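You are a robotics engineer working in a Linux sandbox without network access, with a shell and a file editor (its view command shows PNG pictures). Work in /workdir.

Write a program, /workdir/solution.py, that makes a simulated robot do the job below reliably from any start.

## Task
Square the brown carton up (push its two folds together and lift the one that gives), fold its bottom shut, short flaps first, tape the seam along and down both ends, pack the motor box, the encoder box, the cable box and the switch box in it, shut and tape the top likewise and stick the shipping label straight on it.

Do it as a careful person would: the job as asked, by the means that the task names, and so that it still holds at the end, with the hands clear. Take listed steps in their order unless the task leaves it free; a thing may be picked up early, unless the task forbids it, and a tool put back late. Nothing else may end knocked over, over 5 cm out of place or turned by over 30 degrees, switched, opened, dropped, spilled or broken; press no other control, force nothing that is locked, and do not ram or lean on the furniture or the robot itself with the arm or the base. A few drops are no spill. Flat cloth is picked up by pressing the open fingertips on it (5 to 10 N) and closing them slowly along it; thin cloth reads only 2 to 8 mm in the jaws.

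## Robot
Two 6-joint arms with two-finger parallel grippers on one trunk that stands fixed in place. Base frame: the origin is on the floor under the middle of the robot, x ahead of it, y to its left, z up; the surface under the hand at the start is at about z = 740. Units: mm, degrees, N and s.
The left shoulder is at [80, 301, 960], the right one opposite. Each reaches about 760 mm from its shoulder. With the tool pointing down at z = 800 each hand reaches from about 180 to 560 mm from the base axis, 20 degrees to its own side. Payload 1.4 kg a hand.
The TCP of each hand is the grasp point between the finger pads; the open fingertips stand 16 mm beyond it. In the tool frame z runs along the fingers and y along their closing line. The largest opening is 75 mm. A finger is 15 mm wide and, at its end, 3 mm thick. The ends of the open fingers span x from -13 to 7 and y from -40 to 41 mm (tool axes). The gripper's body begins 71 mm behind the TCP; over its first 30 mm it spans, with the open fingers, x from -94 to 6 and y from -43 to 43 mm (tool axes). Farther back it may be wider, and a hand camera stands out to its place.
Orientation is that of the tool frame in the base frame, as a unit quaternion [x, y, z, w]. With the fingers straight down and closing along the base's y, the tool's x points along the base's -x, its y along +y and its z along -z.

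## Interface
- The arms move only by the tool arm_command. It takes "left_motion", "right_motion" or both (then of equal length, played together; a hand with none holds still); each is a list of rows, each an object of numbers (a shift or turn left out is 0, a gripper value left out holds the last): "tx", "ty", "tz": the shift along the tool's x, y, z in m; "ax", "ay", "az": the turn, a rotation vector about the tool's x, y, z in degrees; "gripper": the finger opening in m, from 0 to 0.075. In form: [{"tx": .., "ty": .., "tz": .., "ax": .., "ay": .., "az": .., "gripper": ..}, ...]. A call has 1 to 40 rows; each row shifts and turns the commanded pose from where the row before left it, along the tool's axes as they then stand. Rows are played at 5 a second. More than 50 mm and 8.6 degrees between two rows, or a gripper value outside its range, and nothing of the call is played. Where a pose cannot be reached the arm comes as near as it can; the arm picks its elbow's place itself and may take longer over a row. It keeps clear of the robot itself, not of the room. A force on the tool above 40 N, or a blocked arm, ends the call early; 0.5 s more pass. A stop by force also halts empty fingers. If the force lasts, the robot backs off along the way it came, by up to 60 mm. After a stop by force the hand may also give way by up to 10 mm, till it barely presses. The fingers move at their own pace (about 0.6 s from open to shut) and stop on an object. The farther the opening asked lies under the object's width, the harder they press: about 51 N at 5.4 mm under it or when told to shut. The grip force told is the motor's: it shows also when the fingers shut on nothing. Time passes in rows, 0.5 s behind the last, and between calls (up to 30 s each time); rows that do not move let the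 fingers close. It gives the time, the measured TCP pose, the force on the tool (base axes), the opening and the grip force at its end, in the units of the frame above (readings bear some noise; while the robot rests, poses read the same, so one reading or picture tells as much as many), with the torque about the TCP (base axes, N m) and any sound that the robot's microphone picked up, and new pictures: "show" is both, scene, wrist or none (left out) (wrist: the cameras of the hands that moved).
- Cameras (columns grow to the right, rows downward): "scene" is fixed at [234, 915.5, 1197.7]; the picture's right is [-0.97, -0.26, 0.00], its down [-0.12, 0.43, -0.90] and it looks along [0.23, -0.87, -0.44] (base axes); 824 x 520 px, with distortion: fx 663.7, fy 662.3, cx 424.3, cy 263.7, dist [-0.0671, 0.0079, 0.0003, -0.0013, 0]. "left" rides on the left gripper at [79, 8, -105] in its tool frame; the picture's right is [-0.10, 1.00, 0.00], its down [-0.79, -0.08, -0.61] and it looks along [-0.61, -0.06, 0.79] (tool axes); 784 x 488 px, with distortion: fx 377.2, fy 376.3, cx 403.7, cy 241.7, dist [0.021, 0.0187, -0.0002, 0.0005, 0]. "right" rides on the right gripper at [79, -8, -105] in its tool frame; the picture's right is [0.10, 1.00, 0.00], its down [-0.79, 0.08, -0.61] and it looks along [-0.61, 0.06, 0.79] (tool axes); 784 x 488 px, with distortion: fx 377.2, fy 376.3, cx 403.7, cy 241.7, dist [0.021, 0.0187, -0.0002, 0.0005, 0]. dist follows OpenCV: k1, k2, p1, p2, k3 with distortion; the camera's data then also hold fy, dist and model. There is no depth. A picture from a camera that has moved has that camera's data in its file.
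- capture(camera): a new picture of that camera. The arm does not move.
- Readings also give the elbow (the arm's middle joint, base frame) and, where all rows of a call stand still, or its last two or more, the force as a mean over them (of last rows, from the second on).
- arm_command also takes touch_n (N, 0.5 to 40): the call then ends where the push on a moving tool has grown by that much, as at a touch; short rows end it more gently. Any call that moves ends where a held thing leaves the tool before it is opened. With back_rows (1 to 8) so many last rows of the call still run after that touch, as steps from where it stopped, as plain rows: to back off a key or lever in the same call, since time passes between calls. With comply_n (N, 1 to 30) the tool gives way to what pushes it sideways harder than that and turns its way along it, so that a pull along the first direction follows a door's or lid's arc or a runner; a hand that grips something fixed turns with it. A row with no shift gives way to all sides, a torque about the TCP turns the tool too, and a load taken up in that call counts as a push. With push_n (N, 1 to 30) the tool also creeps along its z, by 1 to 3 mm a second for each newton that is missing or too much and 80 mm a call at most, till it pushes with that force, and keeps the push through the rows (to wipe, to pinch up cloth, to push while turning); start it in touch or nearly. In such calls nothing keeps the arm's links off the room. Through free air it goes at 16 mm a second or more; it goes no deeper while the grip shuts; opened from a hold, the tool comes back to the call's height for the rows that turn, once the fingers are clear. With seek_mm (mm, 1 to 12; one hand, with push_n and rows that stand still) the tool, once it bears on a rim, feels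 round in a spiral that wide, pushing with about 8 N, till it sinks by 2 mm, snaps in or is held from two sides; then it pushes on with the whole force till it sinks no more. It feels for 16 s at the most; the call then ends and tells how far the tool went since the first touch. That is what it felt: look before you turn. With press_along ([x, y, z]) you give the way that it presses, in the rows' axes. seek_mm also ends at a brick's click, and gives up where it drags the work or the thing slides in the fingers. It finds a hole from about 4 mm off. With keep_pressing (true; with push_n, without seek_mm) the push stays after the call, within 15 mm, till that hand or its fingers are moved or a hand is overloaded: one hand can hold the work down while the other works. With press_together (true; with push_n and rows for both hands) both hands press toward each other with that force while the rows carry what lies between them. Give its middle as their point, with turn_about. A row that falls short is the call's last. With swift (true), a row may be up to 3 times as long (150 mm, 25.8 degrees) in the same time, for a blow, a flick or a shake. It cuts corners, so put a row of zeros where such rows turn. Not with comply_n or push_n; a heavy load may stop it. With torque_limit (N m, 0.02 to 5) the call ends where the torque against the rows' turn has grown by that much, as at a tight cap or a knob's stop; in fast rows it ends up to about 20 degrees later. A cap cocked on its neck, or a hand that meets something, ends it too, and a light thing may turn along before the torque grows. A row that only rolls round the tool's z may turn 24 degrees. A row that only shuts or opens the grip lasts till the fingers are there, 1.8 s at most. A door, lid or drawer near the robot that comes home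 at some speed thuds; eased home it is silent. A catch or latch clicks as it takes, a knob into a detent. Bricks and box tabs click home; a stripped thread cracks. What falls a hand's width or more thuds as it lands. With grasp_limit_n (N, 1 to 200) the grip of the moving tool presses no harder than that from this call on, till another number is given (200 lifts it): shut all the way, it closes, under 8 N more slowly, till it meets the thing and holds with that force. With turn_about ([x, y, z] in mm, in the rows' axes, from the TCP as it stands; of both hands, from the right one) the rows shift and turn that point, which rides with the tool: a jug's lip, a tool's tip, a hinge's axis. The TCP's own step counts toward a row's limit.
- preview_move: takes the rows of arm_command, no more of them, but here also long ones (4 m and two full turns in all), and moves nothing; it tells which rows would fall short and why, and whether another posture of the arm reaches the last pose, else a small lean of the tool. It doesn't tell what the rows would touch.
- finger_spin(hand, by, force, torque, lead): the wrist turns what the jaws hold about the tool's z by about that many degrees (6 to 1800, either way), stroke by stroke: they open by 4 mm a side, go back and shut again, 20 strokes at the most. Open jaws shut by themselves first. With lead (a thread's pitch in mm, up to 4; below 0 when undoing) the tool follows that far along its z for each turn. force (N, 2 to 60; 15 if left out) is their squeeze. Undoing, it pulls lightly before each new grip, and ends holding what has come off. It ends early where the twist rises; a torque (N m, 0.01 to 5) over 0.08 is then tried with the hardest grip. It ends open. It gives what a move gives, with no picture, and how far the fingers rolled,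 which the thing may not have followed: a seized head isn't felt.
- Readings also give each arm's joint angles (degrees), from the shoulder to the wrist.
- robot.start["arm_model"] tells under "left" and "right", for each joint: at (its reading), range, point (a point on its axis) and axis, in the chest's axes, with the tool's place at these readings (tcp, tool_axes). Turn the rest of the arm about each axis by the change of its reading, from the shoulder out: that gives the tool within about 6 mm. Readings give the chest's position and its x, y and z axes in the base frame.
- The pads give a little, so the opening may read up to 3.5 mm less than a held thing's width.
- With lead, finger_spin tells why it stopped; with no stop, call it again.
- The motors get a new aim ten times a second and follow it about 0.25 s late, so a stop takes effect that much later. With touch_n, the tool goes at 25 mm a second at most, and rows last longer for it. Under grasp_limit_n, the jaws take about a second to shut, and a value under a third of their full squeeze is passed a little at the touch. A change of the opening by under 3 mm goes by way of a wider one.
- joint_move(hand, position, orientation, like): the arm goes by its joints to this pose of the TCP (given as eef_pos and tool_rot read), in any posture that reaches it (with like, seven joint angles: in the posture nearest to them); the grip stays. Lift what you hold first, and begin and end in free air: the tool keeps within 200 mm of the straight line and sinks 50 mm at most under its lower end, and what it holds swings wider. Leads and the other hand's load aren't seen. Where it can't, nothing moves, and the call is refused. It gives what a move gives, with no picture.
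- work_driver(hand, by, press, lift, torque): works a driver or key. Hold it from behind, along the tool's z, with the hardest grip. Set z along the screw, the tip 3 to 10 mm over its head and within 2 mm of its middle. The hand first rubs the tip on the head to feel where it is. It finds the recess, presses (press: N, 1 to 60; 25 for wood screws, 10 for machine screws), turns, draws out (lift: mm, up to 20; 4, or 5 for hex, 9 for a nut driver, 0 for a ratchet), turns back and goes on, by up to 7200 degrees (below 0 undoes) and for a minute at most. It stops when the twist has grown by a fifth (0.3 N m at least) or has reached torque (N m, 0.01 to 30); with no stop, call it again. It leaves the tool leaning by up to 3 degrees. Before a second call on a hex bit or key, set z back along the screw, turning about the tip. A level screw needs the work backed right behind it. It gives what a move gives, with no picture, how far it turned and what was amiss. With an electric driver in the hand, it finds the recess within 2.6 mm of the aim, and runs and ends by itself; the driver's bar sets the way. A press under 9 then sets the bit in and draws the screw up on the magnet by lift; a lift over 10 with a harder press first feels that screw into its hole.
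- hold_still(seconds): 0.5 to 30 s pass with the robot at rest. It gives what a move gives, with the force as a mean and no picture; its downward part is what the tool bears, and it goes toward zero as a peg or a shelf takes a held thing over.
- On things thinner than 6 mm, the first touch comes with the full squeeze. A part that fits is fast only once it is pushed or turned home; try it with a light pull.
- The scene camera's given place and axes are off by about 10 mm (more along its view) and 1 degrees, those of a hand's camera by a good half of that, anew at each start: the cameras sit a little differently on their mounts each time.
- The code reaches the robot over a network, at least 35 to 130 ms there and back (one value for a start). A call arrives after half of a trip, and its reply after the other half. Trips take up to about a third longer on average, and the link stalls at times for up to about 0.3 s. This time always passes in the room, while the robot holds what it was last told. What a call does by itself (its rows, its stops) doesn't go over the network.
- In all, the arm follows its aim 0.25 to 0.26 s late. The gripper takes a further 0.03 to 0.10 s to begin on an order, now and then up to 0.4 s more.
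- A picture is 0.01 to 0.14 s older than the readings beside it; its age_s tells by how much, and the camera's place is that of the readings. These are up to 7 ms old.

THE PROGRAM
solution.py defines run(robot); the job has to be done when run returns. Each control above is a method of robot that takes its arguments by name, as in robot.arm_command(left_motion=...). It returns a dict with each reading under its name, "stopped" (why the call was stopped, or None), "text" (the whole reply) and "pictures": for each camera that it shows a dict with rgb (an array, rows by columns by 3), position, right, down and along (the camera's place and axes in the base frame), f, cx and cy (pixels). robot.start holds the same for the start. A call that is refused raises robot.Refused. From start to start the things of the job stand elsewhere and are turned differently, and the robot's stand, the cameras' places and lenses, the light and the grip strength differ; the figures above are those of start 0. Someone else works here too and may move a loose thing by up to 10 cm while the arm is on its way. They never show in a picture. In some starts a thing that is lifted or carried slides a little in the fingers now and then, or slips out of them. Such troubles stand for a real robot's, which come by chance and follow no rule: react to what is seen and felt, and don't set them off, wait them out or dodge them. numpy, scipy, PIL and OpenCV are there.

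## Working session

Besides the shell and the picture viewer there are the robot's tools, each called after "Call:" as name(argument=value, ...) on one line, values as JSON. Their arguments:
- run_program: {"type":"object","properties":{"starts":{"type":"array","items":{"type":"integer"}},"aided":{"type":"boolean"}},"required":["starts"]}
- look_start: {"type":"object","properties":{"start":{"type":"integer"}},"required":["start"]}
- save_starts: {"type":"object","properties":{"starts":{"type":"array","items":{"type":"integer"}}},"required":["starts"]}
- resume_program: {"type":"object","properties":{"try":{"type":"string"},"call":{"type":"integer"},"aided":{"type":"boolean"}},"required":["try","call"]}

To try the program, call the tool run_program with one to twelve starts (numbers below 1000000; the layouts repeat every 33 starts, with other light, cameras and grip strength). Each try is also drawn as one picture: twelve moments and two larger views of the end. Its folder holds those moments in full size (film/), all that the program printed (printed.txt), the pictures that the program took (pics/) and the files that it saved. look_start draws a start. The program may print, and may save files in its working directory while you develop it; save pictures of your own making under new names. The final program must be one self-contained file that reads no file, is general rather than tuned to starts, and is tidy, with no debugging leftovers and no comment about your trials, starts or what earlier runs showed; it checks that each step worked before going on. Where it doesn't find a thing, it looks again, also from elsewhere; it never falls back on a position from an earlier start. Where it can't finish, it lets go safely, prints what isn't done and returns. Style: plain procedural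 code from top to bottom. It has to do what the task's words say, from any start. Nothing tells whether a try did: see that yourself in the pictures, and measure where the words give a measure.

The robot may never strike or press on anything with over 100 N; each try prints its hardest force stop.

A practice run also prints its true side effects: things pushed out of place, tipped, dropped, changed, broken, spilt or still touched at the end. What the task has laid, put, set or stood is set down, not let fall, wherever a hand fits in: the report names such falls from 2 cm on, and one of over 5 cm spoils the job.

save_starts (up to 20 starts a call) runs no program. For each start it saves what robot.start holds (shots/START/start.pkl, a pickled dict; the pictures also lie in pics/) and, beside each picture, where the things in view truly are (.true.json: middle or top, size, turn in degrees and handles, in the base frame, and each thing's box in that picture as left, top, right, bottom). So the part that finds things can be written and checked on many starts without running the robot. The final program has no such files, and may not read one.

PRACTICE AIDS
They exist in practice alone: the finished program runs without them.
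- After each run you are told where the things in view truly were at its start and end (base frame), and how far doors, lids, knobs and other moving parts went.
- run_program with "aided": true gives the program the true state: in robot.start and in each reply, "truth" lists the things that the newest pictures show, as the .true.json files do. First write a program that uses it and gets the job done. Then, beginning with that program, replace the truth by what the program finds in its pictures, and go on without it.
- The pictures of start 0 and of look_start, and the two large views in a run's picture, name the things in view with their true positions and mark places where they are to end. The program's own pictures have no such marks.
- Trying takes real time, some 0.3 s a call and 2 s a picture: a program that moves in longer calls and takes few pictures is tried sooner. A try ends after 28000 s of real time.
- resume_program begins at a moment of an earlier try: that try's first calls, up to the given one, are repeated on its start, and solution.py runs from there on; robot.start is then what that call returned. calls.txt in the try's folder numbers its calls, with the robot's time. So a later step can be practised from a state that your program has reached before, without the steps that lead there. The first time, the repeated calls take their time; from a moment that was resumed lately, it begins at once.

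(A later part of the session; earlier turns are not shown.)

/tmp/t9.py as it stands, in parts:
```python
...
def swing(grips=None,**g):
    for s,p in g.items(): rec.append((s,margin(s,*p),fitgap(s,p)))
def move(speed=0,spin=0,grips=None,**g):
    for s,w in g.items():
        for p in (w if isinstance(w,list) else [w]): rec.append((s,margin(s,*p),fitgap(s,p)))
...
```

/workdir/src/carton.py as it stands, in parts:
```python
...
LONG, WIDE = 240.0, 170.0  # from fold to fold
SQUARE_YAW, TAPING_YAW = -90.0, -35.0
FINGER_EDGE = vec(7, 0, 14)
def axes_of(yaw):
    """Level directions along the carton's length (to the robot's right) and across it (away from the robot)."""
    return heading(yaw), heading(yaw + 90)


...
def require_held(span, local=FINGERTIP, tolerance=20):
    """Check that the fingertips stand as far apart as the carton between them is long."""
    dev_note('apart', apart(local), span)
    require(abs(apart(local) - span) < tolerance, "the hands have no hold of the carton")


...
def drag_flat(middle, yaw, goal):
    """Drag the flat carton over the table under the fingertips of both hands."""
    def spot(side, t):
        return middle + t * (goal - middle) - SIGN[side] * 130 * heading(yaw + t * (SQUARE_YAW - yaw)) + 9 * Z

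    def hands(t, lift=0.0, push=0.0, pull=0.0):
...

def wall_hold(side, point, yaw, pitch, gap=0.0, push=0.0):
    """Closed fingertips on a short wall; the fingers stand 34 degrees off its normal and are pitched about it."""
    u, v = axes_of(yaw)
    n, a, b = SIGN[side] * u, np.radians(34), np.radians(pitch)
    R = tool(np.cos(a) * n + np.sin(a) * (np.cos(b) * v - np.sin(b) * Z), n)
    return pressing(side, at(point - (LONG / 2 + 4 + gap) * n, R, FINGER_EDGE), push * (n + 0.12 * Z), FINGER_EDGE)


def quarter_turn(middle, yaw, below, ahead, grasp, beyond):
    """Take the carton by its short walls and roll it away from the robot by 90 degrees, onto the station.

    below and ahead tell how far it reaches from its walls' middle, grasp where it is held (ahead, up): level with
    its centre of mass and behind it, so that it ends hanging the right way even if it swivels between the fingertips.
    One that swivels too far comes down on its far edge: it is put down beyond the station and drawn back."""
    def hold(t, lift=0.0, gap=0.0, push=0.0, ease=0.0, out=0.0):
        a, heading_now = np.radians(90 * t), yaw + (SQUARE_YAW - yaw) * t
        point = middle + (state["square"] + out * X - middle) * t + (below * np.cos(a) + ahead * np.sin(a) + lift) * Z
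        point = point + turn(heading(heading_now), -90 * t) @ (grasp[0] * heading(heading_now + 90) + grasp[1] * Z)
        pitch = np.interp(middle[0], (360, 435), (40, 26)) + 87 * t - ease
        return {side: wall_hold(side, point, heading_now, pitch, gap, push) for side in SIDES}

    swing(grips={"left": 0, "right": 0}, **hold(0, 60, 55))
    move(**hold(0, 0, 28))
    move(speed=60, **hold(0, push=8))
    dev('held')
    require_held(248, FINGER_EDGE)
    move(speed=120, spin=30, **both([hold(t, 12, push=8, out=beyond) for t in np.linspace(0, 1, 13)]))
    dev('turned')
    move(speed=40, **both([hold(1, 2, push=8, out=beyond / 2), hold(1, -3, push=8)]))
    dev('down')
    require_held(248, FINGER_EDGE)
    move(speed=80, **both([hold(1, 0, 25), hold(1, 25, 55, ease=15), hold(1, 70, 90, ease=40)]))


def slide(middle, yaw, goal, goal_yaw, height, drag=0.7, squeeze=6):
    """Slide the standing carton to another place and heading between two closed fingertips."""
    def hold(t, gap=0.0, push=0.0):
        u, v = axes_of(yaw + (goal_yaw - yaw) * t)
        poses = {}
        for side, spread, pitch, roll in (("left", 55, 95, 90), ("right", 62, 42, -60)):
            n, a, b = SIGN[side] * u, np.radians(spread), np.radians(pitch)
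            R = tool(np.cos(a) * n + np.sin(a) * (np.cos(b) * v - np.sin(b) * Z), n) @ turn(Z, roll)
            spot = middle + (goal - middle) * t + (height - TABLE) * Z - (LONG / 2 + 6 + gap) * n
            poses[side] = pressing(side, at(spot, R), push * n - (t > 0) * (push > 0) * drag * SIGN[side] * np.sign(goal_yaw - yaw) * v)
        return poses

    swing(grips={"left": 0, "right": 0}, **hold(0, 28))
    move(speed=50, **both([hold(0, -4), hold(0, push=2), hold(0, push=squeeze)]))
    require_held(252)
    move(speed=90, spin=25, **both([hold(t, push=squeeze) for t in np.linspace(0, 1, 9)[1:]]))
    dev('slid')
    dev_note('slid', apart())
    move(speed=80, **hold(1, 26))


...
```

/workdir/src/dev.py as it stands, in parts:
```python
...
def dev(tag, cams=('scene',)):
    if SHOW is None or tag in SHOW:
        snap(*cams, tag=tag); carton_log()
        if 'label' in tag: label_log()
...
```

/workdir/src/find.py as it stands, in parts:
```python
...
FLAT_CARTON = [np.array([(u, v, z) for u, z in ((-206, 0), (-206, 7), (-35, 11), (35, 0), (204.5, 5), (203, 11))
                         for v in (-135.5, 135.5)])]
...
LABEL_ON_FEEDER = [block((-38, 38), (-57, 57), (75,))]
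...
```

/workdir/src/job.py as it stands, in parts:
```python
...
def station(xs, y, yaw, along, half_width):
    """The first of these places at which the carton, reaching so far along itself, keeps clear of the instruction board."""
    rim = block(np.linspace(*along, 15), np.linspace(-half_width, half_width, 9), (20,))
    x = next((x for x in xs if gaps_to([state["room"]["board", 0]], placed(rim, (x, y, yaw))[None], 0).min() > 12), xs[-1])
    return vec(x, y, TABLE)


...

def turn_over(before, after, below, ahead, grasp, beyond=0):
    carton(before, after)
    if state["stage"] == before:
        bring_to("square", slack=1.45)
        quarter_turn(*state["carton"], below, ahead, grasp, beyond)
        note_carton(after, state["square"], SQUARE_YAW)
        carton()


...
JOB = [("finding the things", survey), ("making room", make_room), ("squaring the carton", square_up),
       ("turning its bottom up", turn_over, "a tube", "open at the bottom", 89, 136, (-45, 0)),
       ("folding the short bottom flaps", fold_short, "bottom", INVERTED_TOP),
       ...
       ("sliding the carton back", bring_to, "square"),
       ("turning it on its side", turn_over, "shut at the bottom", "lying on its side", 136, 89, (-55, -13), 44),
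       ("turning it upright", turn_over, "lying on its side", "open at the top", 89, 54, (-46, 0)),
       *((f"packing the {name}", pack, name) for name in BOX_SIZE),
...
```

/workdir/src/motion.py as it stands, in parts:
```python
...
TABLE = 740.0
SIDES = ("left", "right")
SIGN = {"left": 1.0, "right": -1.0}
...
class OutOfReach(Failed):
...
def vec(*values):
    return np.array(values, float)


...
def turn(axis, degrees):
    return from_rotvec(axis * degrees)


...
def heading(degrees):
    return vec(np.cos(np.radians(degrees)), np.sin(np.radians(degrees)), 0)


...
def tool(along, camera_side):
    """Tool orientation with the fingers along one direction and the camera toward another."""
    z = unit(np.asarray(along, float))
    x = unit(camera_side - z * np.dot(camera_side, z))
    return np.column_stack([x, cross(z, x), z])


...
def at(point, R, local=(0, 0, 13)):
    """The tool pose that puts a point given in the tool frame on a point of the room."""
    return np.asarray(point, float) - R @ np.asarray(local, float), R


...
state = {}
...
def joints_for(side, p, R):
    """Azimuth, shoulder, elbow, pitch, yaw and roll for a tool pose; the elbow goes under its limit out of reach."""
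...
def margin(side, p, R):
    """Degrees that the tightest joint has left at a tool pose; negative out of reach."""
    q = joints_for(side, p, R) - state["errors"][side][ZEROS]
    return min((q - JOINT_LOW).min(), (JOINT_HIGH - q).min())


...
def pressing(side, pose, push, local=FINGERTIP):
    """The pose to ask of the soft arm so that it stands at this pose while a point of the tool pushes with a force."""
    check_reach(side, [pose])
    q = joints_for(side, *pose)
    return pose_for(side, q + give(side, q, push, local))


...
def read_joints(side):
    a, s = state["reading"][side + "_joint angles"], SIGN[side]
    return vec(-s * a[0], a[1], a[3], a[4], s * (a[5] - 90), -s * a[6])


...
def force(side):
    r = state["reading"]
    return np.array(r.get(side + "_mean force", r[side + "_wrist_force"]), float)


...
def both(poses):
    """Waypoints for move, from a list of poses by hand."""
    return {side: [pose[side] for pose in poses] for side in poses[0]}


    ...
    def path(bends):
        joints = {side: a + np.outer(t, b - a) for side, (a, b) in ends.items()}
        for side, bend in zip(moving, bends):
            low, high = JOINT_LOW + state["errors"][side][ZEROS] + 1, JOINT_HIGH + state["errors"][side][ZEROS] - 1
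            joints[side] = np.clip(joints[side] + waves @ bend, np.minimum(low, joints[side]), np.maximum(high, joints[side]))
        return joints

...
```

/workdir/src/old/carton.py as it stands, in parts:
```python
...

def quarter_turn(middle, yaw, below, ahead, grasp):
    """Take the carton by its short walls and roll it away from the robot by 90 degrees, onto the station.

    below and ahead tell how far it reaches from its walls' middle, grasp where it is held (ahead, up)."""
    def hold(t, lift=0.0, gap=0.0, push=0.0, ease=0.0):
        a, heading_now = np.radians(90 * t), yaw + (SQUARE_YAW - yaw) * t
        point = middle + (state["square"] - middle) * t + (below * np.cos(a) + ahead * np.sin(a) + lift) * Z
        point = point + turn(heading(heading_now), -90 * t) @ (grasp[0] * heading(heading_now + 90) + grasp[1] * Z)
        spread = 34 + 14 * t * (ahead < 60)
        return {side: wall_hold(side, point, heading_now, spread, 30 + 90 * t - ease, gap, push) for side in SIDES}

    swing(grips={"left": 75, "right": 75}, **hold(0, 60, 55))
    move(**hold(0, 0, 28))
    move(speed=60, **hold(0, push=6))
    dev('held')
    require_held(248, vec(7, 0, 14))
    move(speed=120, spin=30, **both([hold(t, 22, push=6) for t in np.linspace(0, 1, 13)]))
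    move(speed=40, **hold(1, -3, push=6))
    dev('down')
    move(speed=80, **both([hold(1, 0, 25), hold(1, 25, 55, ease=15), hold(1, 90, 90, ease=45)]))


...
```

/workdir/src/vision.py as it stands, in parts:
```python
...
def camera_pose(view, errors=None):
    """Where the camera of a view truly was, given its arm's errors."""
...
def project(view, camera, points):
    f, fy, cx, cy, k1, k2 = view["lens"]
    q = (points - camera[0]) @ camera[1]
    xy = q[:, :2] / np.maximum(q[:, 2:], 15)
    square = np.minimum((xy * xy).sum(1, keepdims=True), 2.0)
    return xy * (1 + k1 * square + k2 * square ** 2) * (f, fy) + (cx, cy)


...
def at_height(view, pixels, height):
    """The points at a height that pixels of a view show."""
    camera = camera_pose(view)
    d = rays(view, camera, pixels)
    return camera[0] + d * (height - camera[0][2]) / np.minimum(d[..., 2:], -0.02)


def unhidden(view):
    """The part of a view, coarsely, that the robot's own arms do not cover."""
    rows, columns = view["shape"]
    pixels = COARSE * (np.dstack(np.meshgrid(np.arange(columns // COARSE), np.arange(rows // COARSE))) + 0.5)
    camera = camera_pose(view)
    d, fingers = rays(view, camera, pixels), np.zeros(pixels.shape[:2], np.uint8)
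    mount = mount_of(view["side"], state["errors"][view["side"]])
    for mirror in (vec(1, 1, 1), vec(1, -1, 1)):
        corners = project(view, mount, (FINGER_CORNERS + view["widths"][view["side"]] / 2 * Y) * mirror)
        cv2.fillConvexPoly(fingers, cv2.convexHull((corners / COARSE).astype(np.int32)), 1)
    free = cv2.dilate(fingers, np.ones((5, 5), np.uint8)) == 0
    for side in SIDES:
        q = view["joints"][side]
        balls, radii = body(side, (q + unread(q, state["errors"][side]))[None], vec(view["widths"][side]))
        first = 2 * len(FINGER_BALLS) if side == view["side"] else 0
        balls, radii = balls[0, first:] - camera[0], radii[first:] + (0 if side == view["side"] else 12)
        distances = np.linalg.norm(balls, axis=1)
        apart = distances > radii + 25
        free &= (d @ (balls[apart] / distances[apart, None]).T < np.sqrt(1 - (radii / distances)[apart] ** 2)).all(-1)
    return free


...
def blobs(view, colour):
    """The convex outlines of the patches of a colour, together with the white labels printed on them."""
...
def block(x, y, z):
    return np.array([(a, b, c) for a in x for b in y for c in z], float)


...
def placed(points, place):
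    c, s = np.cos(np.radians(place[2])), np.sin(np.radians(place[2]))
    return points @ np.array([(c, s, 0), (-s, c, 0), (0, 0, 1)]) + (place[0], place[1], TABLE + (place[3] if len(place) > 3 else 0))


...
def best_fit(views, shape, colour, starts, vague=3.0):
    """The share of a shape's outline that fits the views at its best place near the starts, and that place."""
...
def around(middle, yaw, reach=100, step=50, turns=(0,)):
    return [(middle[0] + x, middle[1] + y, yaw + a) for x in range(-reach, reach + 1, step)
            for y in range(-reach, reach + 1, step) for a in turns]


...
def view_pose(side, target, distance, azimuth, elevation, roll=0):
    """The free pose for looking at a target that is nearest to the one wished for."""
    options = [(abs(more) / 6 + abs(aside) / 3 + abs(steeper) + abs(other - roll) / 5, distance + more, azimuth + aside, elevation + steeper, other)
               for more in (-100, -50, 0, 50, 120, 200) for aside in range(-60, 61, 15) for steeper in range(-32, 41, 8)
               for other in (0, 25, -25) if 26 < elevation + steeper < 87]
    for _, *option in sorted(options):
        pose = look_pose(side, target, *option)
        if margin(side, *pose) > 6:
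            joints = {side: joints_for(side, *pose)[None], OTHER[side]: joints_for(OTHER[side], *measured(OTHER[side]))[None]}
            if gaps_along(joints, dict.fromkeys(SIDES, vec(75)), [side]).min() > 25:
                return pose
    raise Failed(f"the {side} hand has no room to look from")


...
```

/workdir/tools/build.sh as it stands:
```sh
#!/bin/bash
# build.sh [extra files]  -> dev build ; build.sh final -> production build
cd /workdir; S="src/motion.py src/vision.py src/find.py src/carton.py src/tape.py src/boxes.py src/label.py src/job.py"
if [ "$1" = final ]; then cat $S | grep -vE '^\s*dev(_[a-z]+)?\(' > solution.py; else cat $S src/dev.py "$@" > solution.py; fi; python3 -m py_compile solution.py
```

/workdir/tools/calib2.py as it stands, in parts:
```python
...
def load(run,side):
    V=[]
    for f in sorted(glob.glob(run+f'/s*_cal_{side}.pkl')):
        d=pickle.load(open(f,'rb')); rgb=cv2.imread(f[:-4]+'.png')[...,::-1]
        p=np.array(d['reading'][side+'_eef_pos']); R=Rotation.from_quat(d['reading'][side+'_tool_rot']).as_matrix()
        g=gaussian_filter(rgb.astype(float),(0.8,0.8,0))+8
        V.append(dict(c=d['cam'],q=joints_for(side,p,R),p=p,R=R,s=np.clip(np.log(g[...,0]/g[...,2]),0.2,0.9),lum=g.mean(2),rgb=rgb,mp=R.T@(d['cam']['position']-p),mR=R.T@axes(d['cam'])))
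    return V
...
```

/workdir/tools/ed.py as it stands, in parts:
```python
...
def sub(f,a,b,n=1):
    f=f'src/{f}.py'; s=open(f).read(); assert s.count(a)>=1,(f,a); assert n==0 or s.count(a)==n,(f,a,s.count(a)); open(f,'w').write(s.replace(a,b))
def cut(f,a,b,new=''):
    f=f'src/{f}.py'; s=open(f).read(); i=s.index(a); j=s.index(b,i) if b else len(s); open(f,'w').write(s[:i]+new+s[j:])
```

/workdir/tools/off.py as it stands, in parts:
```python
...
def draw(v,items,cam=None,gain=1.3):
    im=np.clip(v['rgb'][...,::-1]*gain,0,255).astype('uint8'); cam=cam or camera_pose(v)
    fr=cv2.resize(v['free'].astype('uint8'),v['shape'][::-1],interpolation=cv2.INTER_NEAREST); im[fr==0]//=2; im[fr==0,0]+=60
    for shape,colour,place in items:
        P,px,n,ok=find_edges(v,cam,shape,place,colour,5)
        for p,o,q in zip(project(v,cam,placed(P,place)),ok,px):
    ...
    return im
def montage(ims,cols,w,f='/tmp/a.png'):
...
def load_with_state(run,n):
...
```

```bash
cd /workdir && cat > /tmp/t22.py <<'EOF'
exec(open('/workdir/tools/off.py').read())
np.set_printoptions(precision=1,suppress=True)
for n in (103,104,105,107,109,110,111,113,114,115):
    v=load_with_state('102_start52',n)
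    f,pl=best_fit([v],LABEL_ON_FEEDER,'white',around(vec(630,-350),-78,40,20))
    d=pickle.load(open(v['file'],'rb'))
    print(n, read_joints('right'), round(f,2), pl, 'age', d['cam'].get('age_s'), 'F', force('right'), d['reading']['right_moment'])
EOF
python3 /tmp/t22.py
```

```text
103 [  2.   56.3  29.2  76.3 -11.1 -13.9] 0.51 [ 656.4 -350.2  -77.9] age 0.113 F [-7.4 -0.3 -2.4] [0.01, -0.17, 0.01]
104 [ -8.5  32.1  54.6  73.7   1.  -62.8] 0.41 [ 576.8 -357.   -78.5] age 0.118 F [-0.9 -0.4  0.6] [0.02, 0.06, -0.03]
105 [-1.6 35.2 48.9 75.   0.6 67.2] 0.67 [ 627.2 -342.3  -79.5] age 0.111 F [ 0.6 -0.1  0.6] [-0.04, -0.04, 0.01]
107 [  1.6  53.4  37.4  73.  -10.8 -13.7] 0.64 [ 660.6 -347.6  -77.6] age 0.108 F [ 3.8 -0.2  0. ] [0.08, -0.03, 0.02]
109 [-4.6 51.2 42.  63.8  1.2  2.3] 0.5 [ 645.7 -350.1  -77.9] age 0.115 F [-6.9  0.  -2.4] [0.07, 0.02, 0.07]
110 [ -8.3  44.1  35.6  79.8   1.5 -63. ] 0.91 [ 632.4 -354.   -77.5] age 0.098 F [7.1 0.  1.9] [-0.03, 0.03, -0.06]
111 [ 3.  31.4 60.9 61.9 -6.2 69.3] 0.7 [ 626.7 -341.2  -80.1] age 0.127 F [2.6 0.5 0.2] [0.0, 0.03, 0.05]
113 [-4.4 52.  40.  65.   1.1  2.4] 0.5 [ 643.2 -349.9  -77.7] age 0.127 F [-7.9  0.  -2.1] [0.05, -0.04, -0.02]
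114 [ -8.2  43.2  37.4  78.9   1.3 -62.6] 1.0 [ 630.8 -354.1  -77.6] age 0.111 F [-1.7  0.6 -1.3] [0.03, 0.01, 0.0]
115 [ 3.1 31.8 60.1 62.5 -6.3 69.4] 0.72 [ 627.2 -342.7  -79.7] age 0.104 F [-3.6 -0.8 -0.8] [-0.01, 0.01, 0.08]
```

```bash
cd /workdir && cat > /tmp/t22.py <<'EOF'
exec(open('/workdir/tools/off.py').read())
from scipy.optimize import least_squares
np.set_printoptions(precision=1,suppress=True,linewidth=200)
for n in (103,104,105,107,109,110,111,113,114,115):
    v=load_with_state('102_start52',n); cam=camera_pose(v)
    P=placed(LABEL_ON_FEEDER[0],vec(628,-349,-78)); c=project(v,cam,P).mean(0)
    h=min([b for b in blobs(v,'white') if cv2.contourArea(b)>2500],key=lambda b:np.linalg.norm(b.mean(0)-c))
    e=1
    while len(cv2.approxPolyDP(h,e,True))>4: e+=1
    k=cv2.approxPolyDP(h,e,True)[:,0].astype(float)
    px=project(v,cam,P); k=np.array([k[np.argmin(np.linalg.norm(k-k.mean(0)-(p-c),axis=1))] for p in px])
    def res(x):
        er=state['errors']['right'].copy(); er[:6]+=x
        return np.r_[(project(v,camera_pose(v,er),P)-k).ravel(), x*0.15]
    r=least_squares(res,np.zeros(6))
    print(n, read_joints('right'), 'px',(k-px).mean(0),'dq',r.x,'rms',np.abs(r.fun[:8]).mean().round(1))
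EOF
python3 /tmp/t22.py
```

```text
103 [  2.   56.3  29.2  76.3 -11.1 -13.9] px [-22.5  38.4] dq [ 0.5 -2.6  7.3 -1.1 -0.2  0.7] rms 0.3
104 [ -8.5  32.1  54.6  73.7   1.  -62.8] px [ 51.6 -35.5] dq [ 1.  -2.9 -3.6 -0.9 -1.1  1.1] rms 0.2
105 [-1.6 35.2 48.9 75.   0.6 67.2] px [ 1.9 -2.8] dq [ 0.4 -0.5 -0.4  0.8 -0.7  1.4] rms 0.2
107 [  1.6  53.4  37.4  73.  -10.8 -13.7] px [-22.   44.1] dq [ 0.2 -0.6  4.6  0.3 -0.1  0.8] rms 0.4
109 [-4.6 51.2 42.  63.8  1.2  2.3] px [-4.4 31.2] dq [ 0.2 -1.3  3.8 -0.4 -0.1  0.5] rms 0.4
110 [ -8.3  44.1  35.6  79.8   1.5 -63. ] px [-6.8 -2.9] dq [ 0.6 -1.1  0.6  0.8 -0.6  0.2] rms 0.3
111 [ 3.  31.4 60.9 61.9 -6.2 69.3] px [ 1.2 -2.1] dq [ 1.3 -0.1 -0.6  1.  -1.8  1. ] rms 0.5
113 [-4.4 52.  40.  65.   1.1  2.4] px [-3.3 27.6] dq [ 0.2 -2.1  4.8 -1.2 -0.3  0.7] rms 0.4
114 [ -8.2  43.2  37.4  78.9   1.3 -62.6] px [-5. -4.] dq [ 0.7 -0.9 -0.4  1.4 -0.8  0.4] rms 0.2
115 [ 3.1 31.8 60.1 62.5 -6.3 69.4] px [ 1.3 -2.2] dq [ 0.5 -0.7  0.3  0.4 -0.6  0.2] rms 0.1
```

```bash
cd /workdir && ls runs/102_start36/ | grep findcarton | grep png | head -6; cat > /tmp/t22.py <<'EOF'
exec(open('/workdir/tools/off.py').read())
ims=[]
fs=sorted(glob.glob('/workdir/runs/102_start36/s*findcarton*.pkl'))[:6]
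for f in fs:
    v=load_with_state('102_start36',int(os.path.basename(f)[1:4]))
    im=draw(v,[(FLAT_CARTON,'card',vec(278,-13.5,-68))]); cam=camera_pose(v); print(cam[0])
    for z,c in ((855,(0,0,255)),):
        for p in project(v,cam,block((153,),range(-400,400,10),(z,))): cv2.circle(im,tuple(p.astype(int)),2,c,-1)
    ims.append(im)
montage(ims,3,600)
EOF
python3 /tmp/t22.py
```

```text
s036_findcarton_left.png
s037_findcarton_right.png
s038_findcarton_left.png
s039_findcarton_right.png
s040_findcarton_left.png
s041_findcarton_right.png
[ 159.   244.6 1098.9]
[ 167.2 -283.2 1106.9]
[  45.5  154.9 1099.4]
[  43.6 -190.5 1105.8]
[ 223.2  297.4 1139.3]
[ 238.6 -303.6 1105.3]
```

View /tmp/a.png

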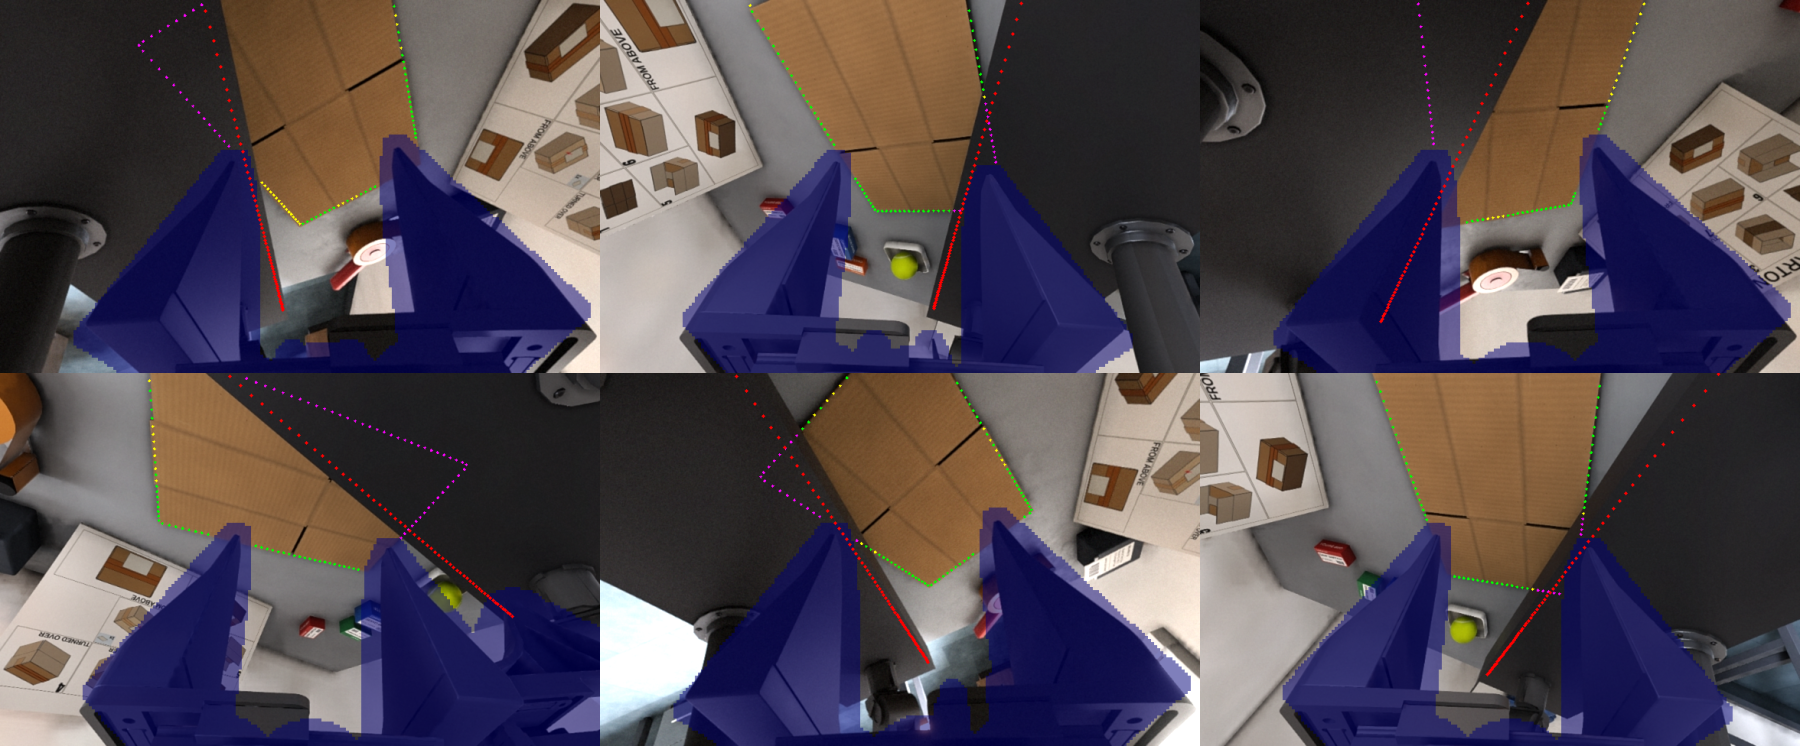

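```bash
cd /workdir && cat tools/ed.py && cat > /tmp/e.py <<'EOF'
exec(open('/workdir/tools/ed.py').read())
sub('vision','''    """The part of a view, coarsely, that the robot's own arms do not cover."""''','''    """The part of a view, coarsely, that the robot's own arms and platform do not cover."""''')
sub('vision','''    free = cv2.dilate(fingers, np.ones((5, 5), np.uint8)) == 0
''','''    free = cv2.dilate(fingers, np.ones((5, 5), np.uint8)) == 0
    for height in (TABLE, min(860, camera[0][2])):
        free &= at_height(view, pixels, height)[..., 0] > 172
''')
sub('vision','''    """The free pose for looking at a target that is nearest to the one wished for."""''',
'''    """The free pose for looking at a target that is nearest to the one wished for; a stretched arm would shake."""''')
sub('vision','''        if margin(side, *pose) > 6:
''','''        if margin(side, *pose) > 6 and joints_for(side, *pose)[2] > 62:
''')
sub('carton','''    def spot(side, t):
        return middle + t * (goal - middle) - SIGN[side] * 130 * heading(yaw + t * (SQUARE_YAW - yaw)) + 9 * Z
''','''    beyond_middle = np.clip(320 - middle[0] + 130 * abs(heading(yaw)[0]), 0, 100)

    def spot(side, t):
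        u, v = axes_of(yaw + t * (SQUARE_YAW - yaw))
        return middle + t * (goal - middle) - SIGN[side] * 130 * u + beyond_middle * v + 9 * Z
''')
cut('carton','def wall_hold','def slide','''def wall_hold(side, point, yaw, pitch, gap=0.0, push=0.0):
    """Both open fingertips on a short wall; the fingers stand 34 degrees off its normal and are pitched about it."""
    u, v = axes_of(yaw)
    n, a, b = SIGN[side] * u, np.radians(34), np.radians(pitch)
    R = tool(np.cos(a) * n + np.sin(a) * (np.cos(b) * v - np.sin(b) * Z), n)
    return pressing(side, at(point - (LONG / 2 + 4 + gap) * n, R, FINGER_EDGE), push * (n + 0.08 * Z), FINGER_EDGE)


def quarter_turn(middle, yaw, below, ahead, grasp):
    """Take the carton by its short walls and roll it away from the robot by 90 degrees, onto the station.

    below and ahead tell how far it reaches from its walls' middle, grasp where it is held (ahead, up).
    Two fingertips on each wall keep it from swivelling and from folding up under the squeeze."""
    def hold(t, lift=0.0, gap=0.0, push=0.0, ease=0.0):
        a, heading_now = np.radians(90 * t), yaw + (SQUARE_YAW - yaw) * t
        point = middle + (state["square"] - middle) * t + (below * np.cos(a) + ahead * np.sin(a) + lift) * Z
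        point = point + turn(heading(heading_now), -90 * t) @ (grasp[0] * heading(heading_now + 90) + grasp[1] * Z)
        pitch = np.interp(middle[0], (360, 440), (35, 29)) + 90 * t - ease
        return {side: wall_hold(side, point, heading_now, pitch, gap, push) for side in SIDES}

    swing(grips={"left": 75, "right": 75}, **hold(0, 60, 55))
    move(**hold(0, 0, 28))
    move(speed=60, **hold(0, push=7))
    dev('held')
    require_held(248, FINGER_EDGE)
    move(speed=120, spin=30, **both([hold(t, 12, push=7) for t in np.linspace(0, 1, 13)]))
    dev('turned')
    move(speed=40, **hold(1, -3, push=7))
    dev('down')
    require_held(248, FINGER_EDGE)
    move(speed=80, **both([hold(1, 0, 25), hold(1, 25, 55, ease=15), hold(1, 70, 90, ease=40)]))


''')
sub('job','def turn_over(before, after, below, ahead, grasp, beyond=0):','def turn_over(before, after, below, ahead, grasp):')
sub('job','below, ahead, grasp, beyond)','below, ahead, grasp)')
sub('job','89, 136, (-45, 0))','89, 136, (10, 0))')
sub('job','136, 89, (-55, -13), 44)','136, 89, (0, 0))')
sub('job','89, 54, (-46, 0))','89, 54, (-24, 8))')
EOF
python3 /tmp/e.py; cat exp/q1.py; cat > exp/q2.py <<'EOF'
SHOW = ('trouble', 'held', 'turned', 'down'); STOP_AFTER = 4
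EOF
tools/build.sh exp/q2.py; grep -n 'quarter_turn\|turn_over' tools/dry.py | head; cat tools/dryall.sh
```

```text
import os; os.chdir('/workdir')
def sub(f,a,b,n=1):
    f=f'src/{f}.py'; s=open(f).read(); assert s.count(a)>=1,(f,a); assert n==0 or s.count(a)==n,(f,a,s.count(a)); open(f,'w').write(s.replace(a,b))
def cut(f,a,b,new=''):
    f=f'src/{f}.py'; s=open(f).read(); i=s.index(a); j=s.index(b,i) if b else len(s); open(f,'w').write(s[:i]+new+s[j:])
SHOW = ('trouble', 'far80', 'tape_wall', 'label_free')
cd /workdir; (timeout 550 python3 tools/dry.py $(seq 0 2 32) > /tmp/d0.txt 2>&1 &) ; timeout 550 python3 tools/dry.py $(seq 1 2 31) > /tmp/d1.txt 2>&1; while pgrep -f tools/dry.py >/dev/null; do sleep 1; done; cat /tmp/d0.txt /tmp/d1.txt | sort -n | sed 's/\.0 / /g; s/\. / /g; s/\.\]/]/g' | cut -c1-300
```

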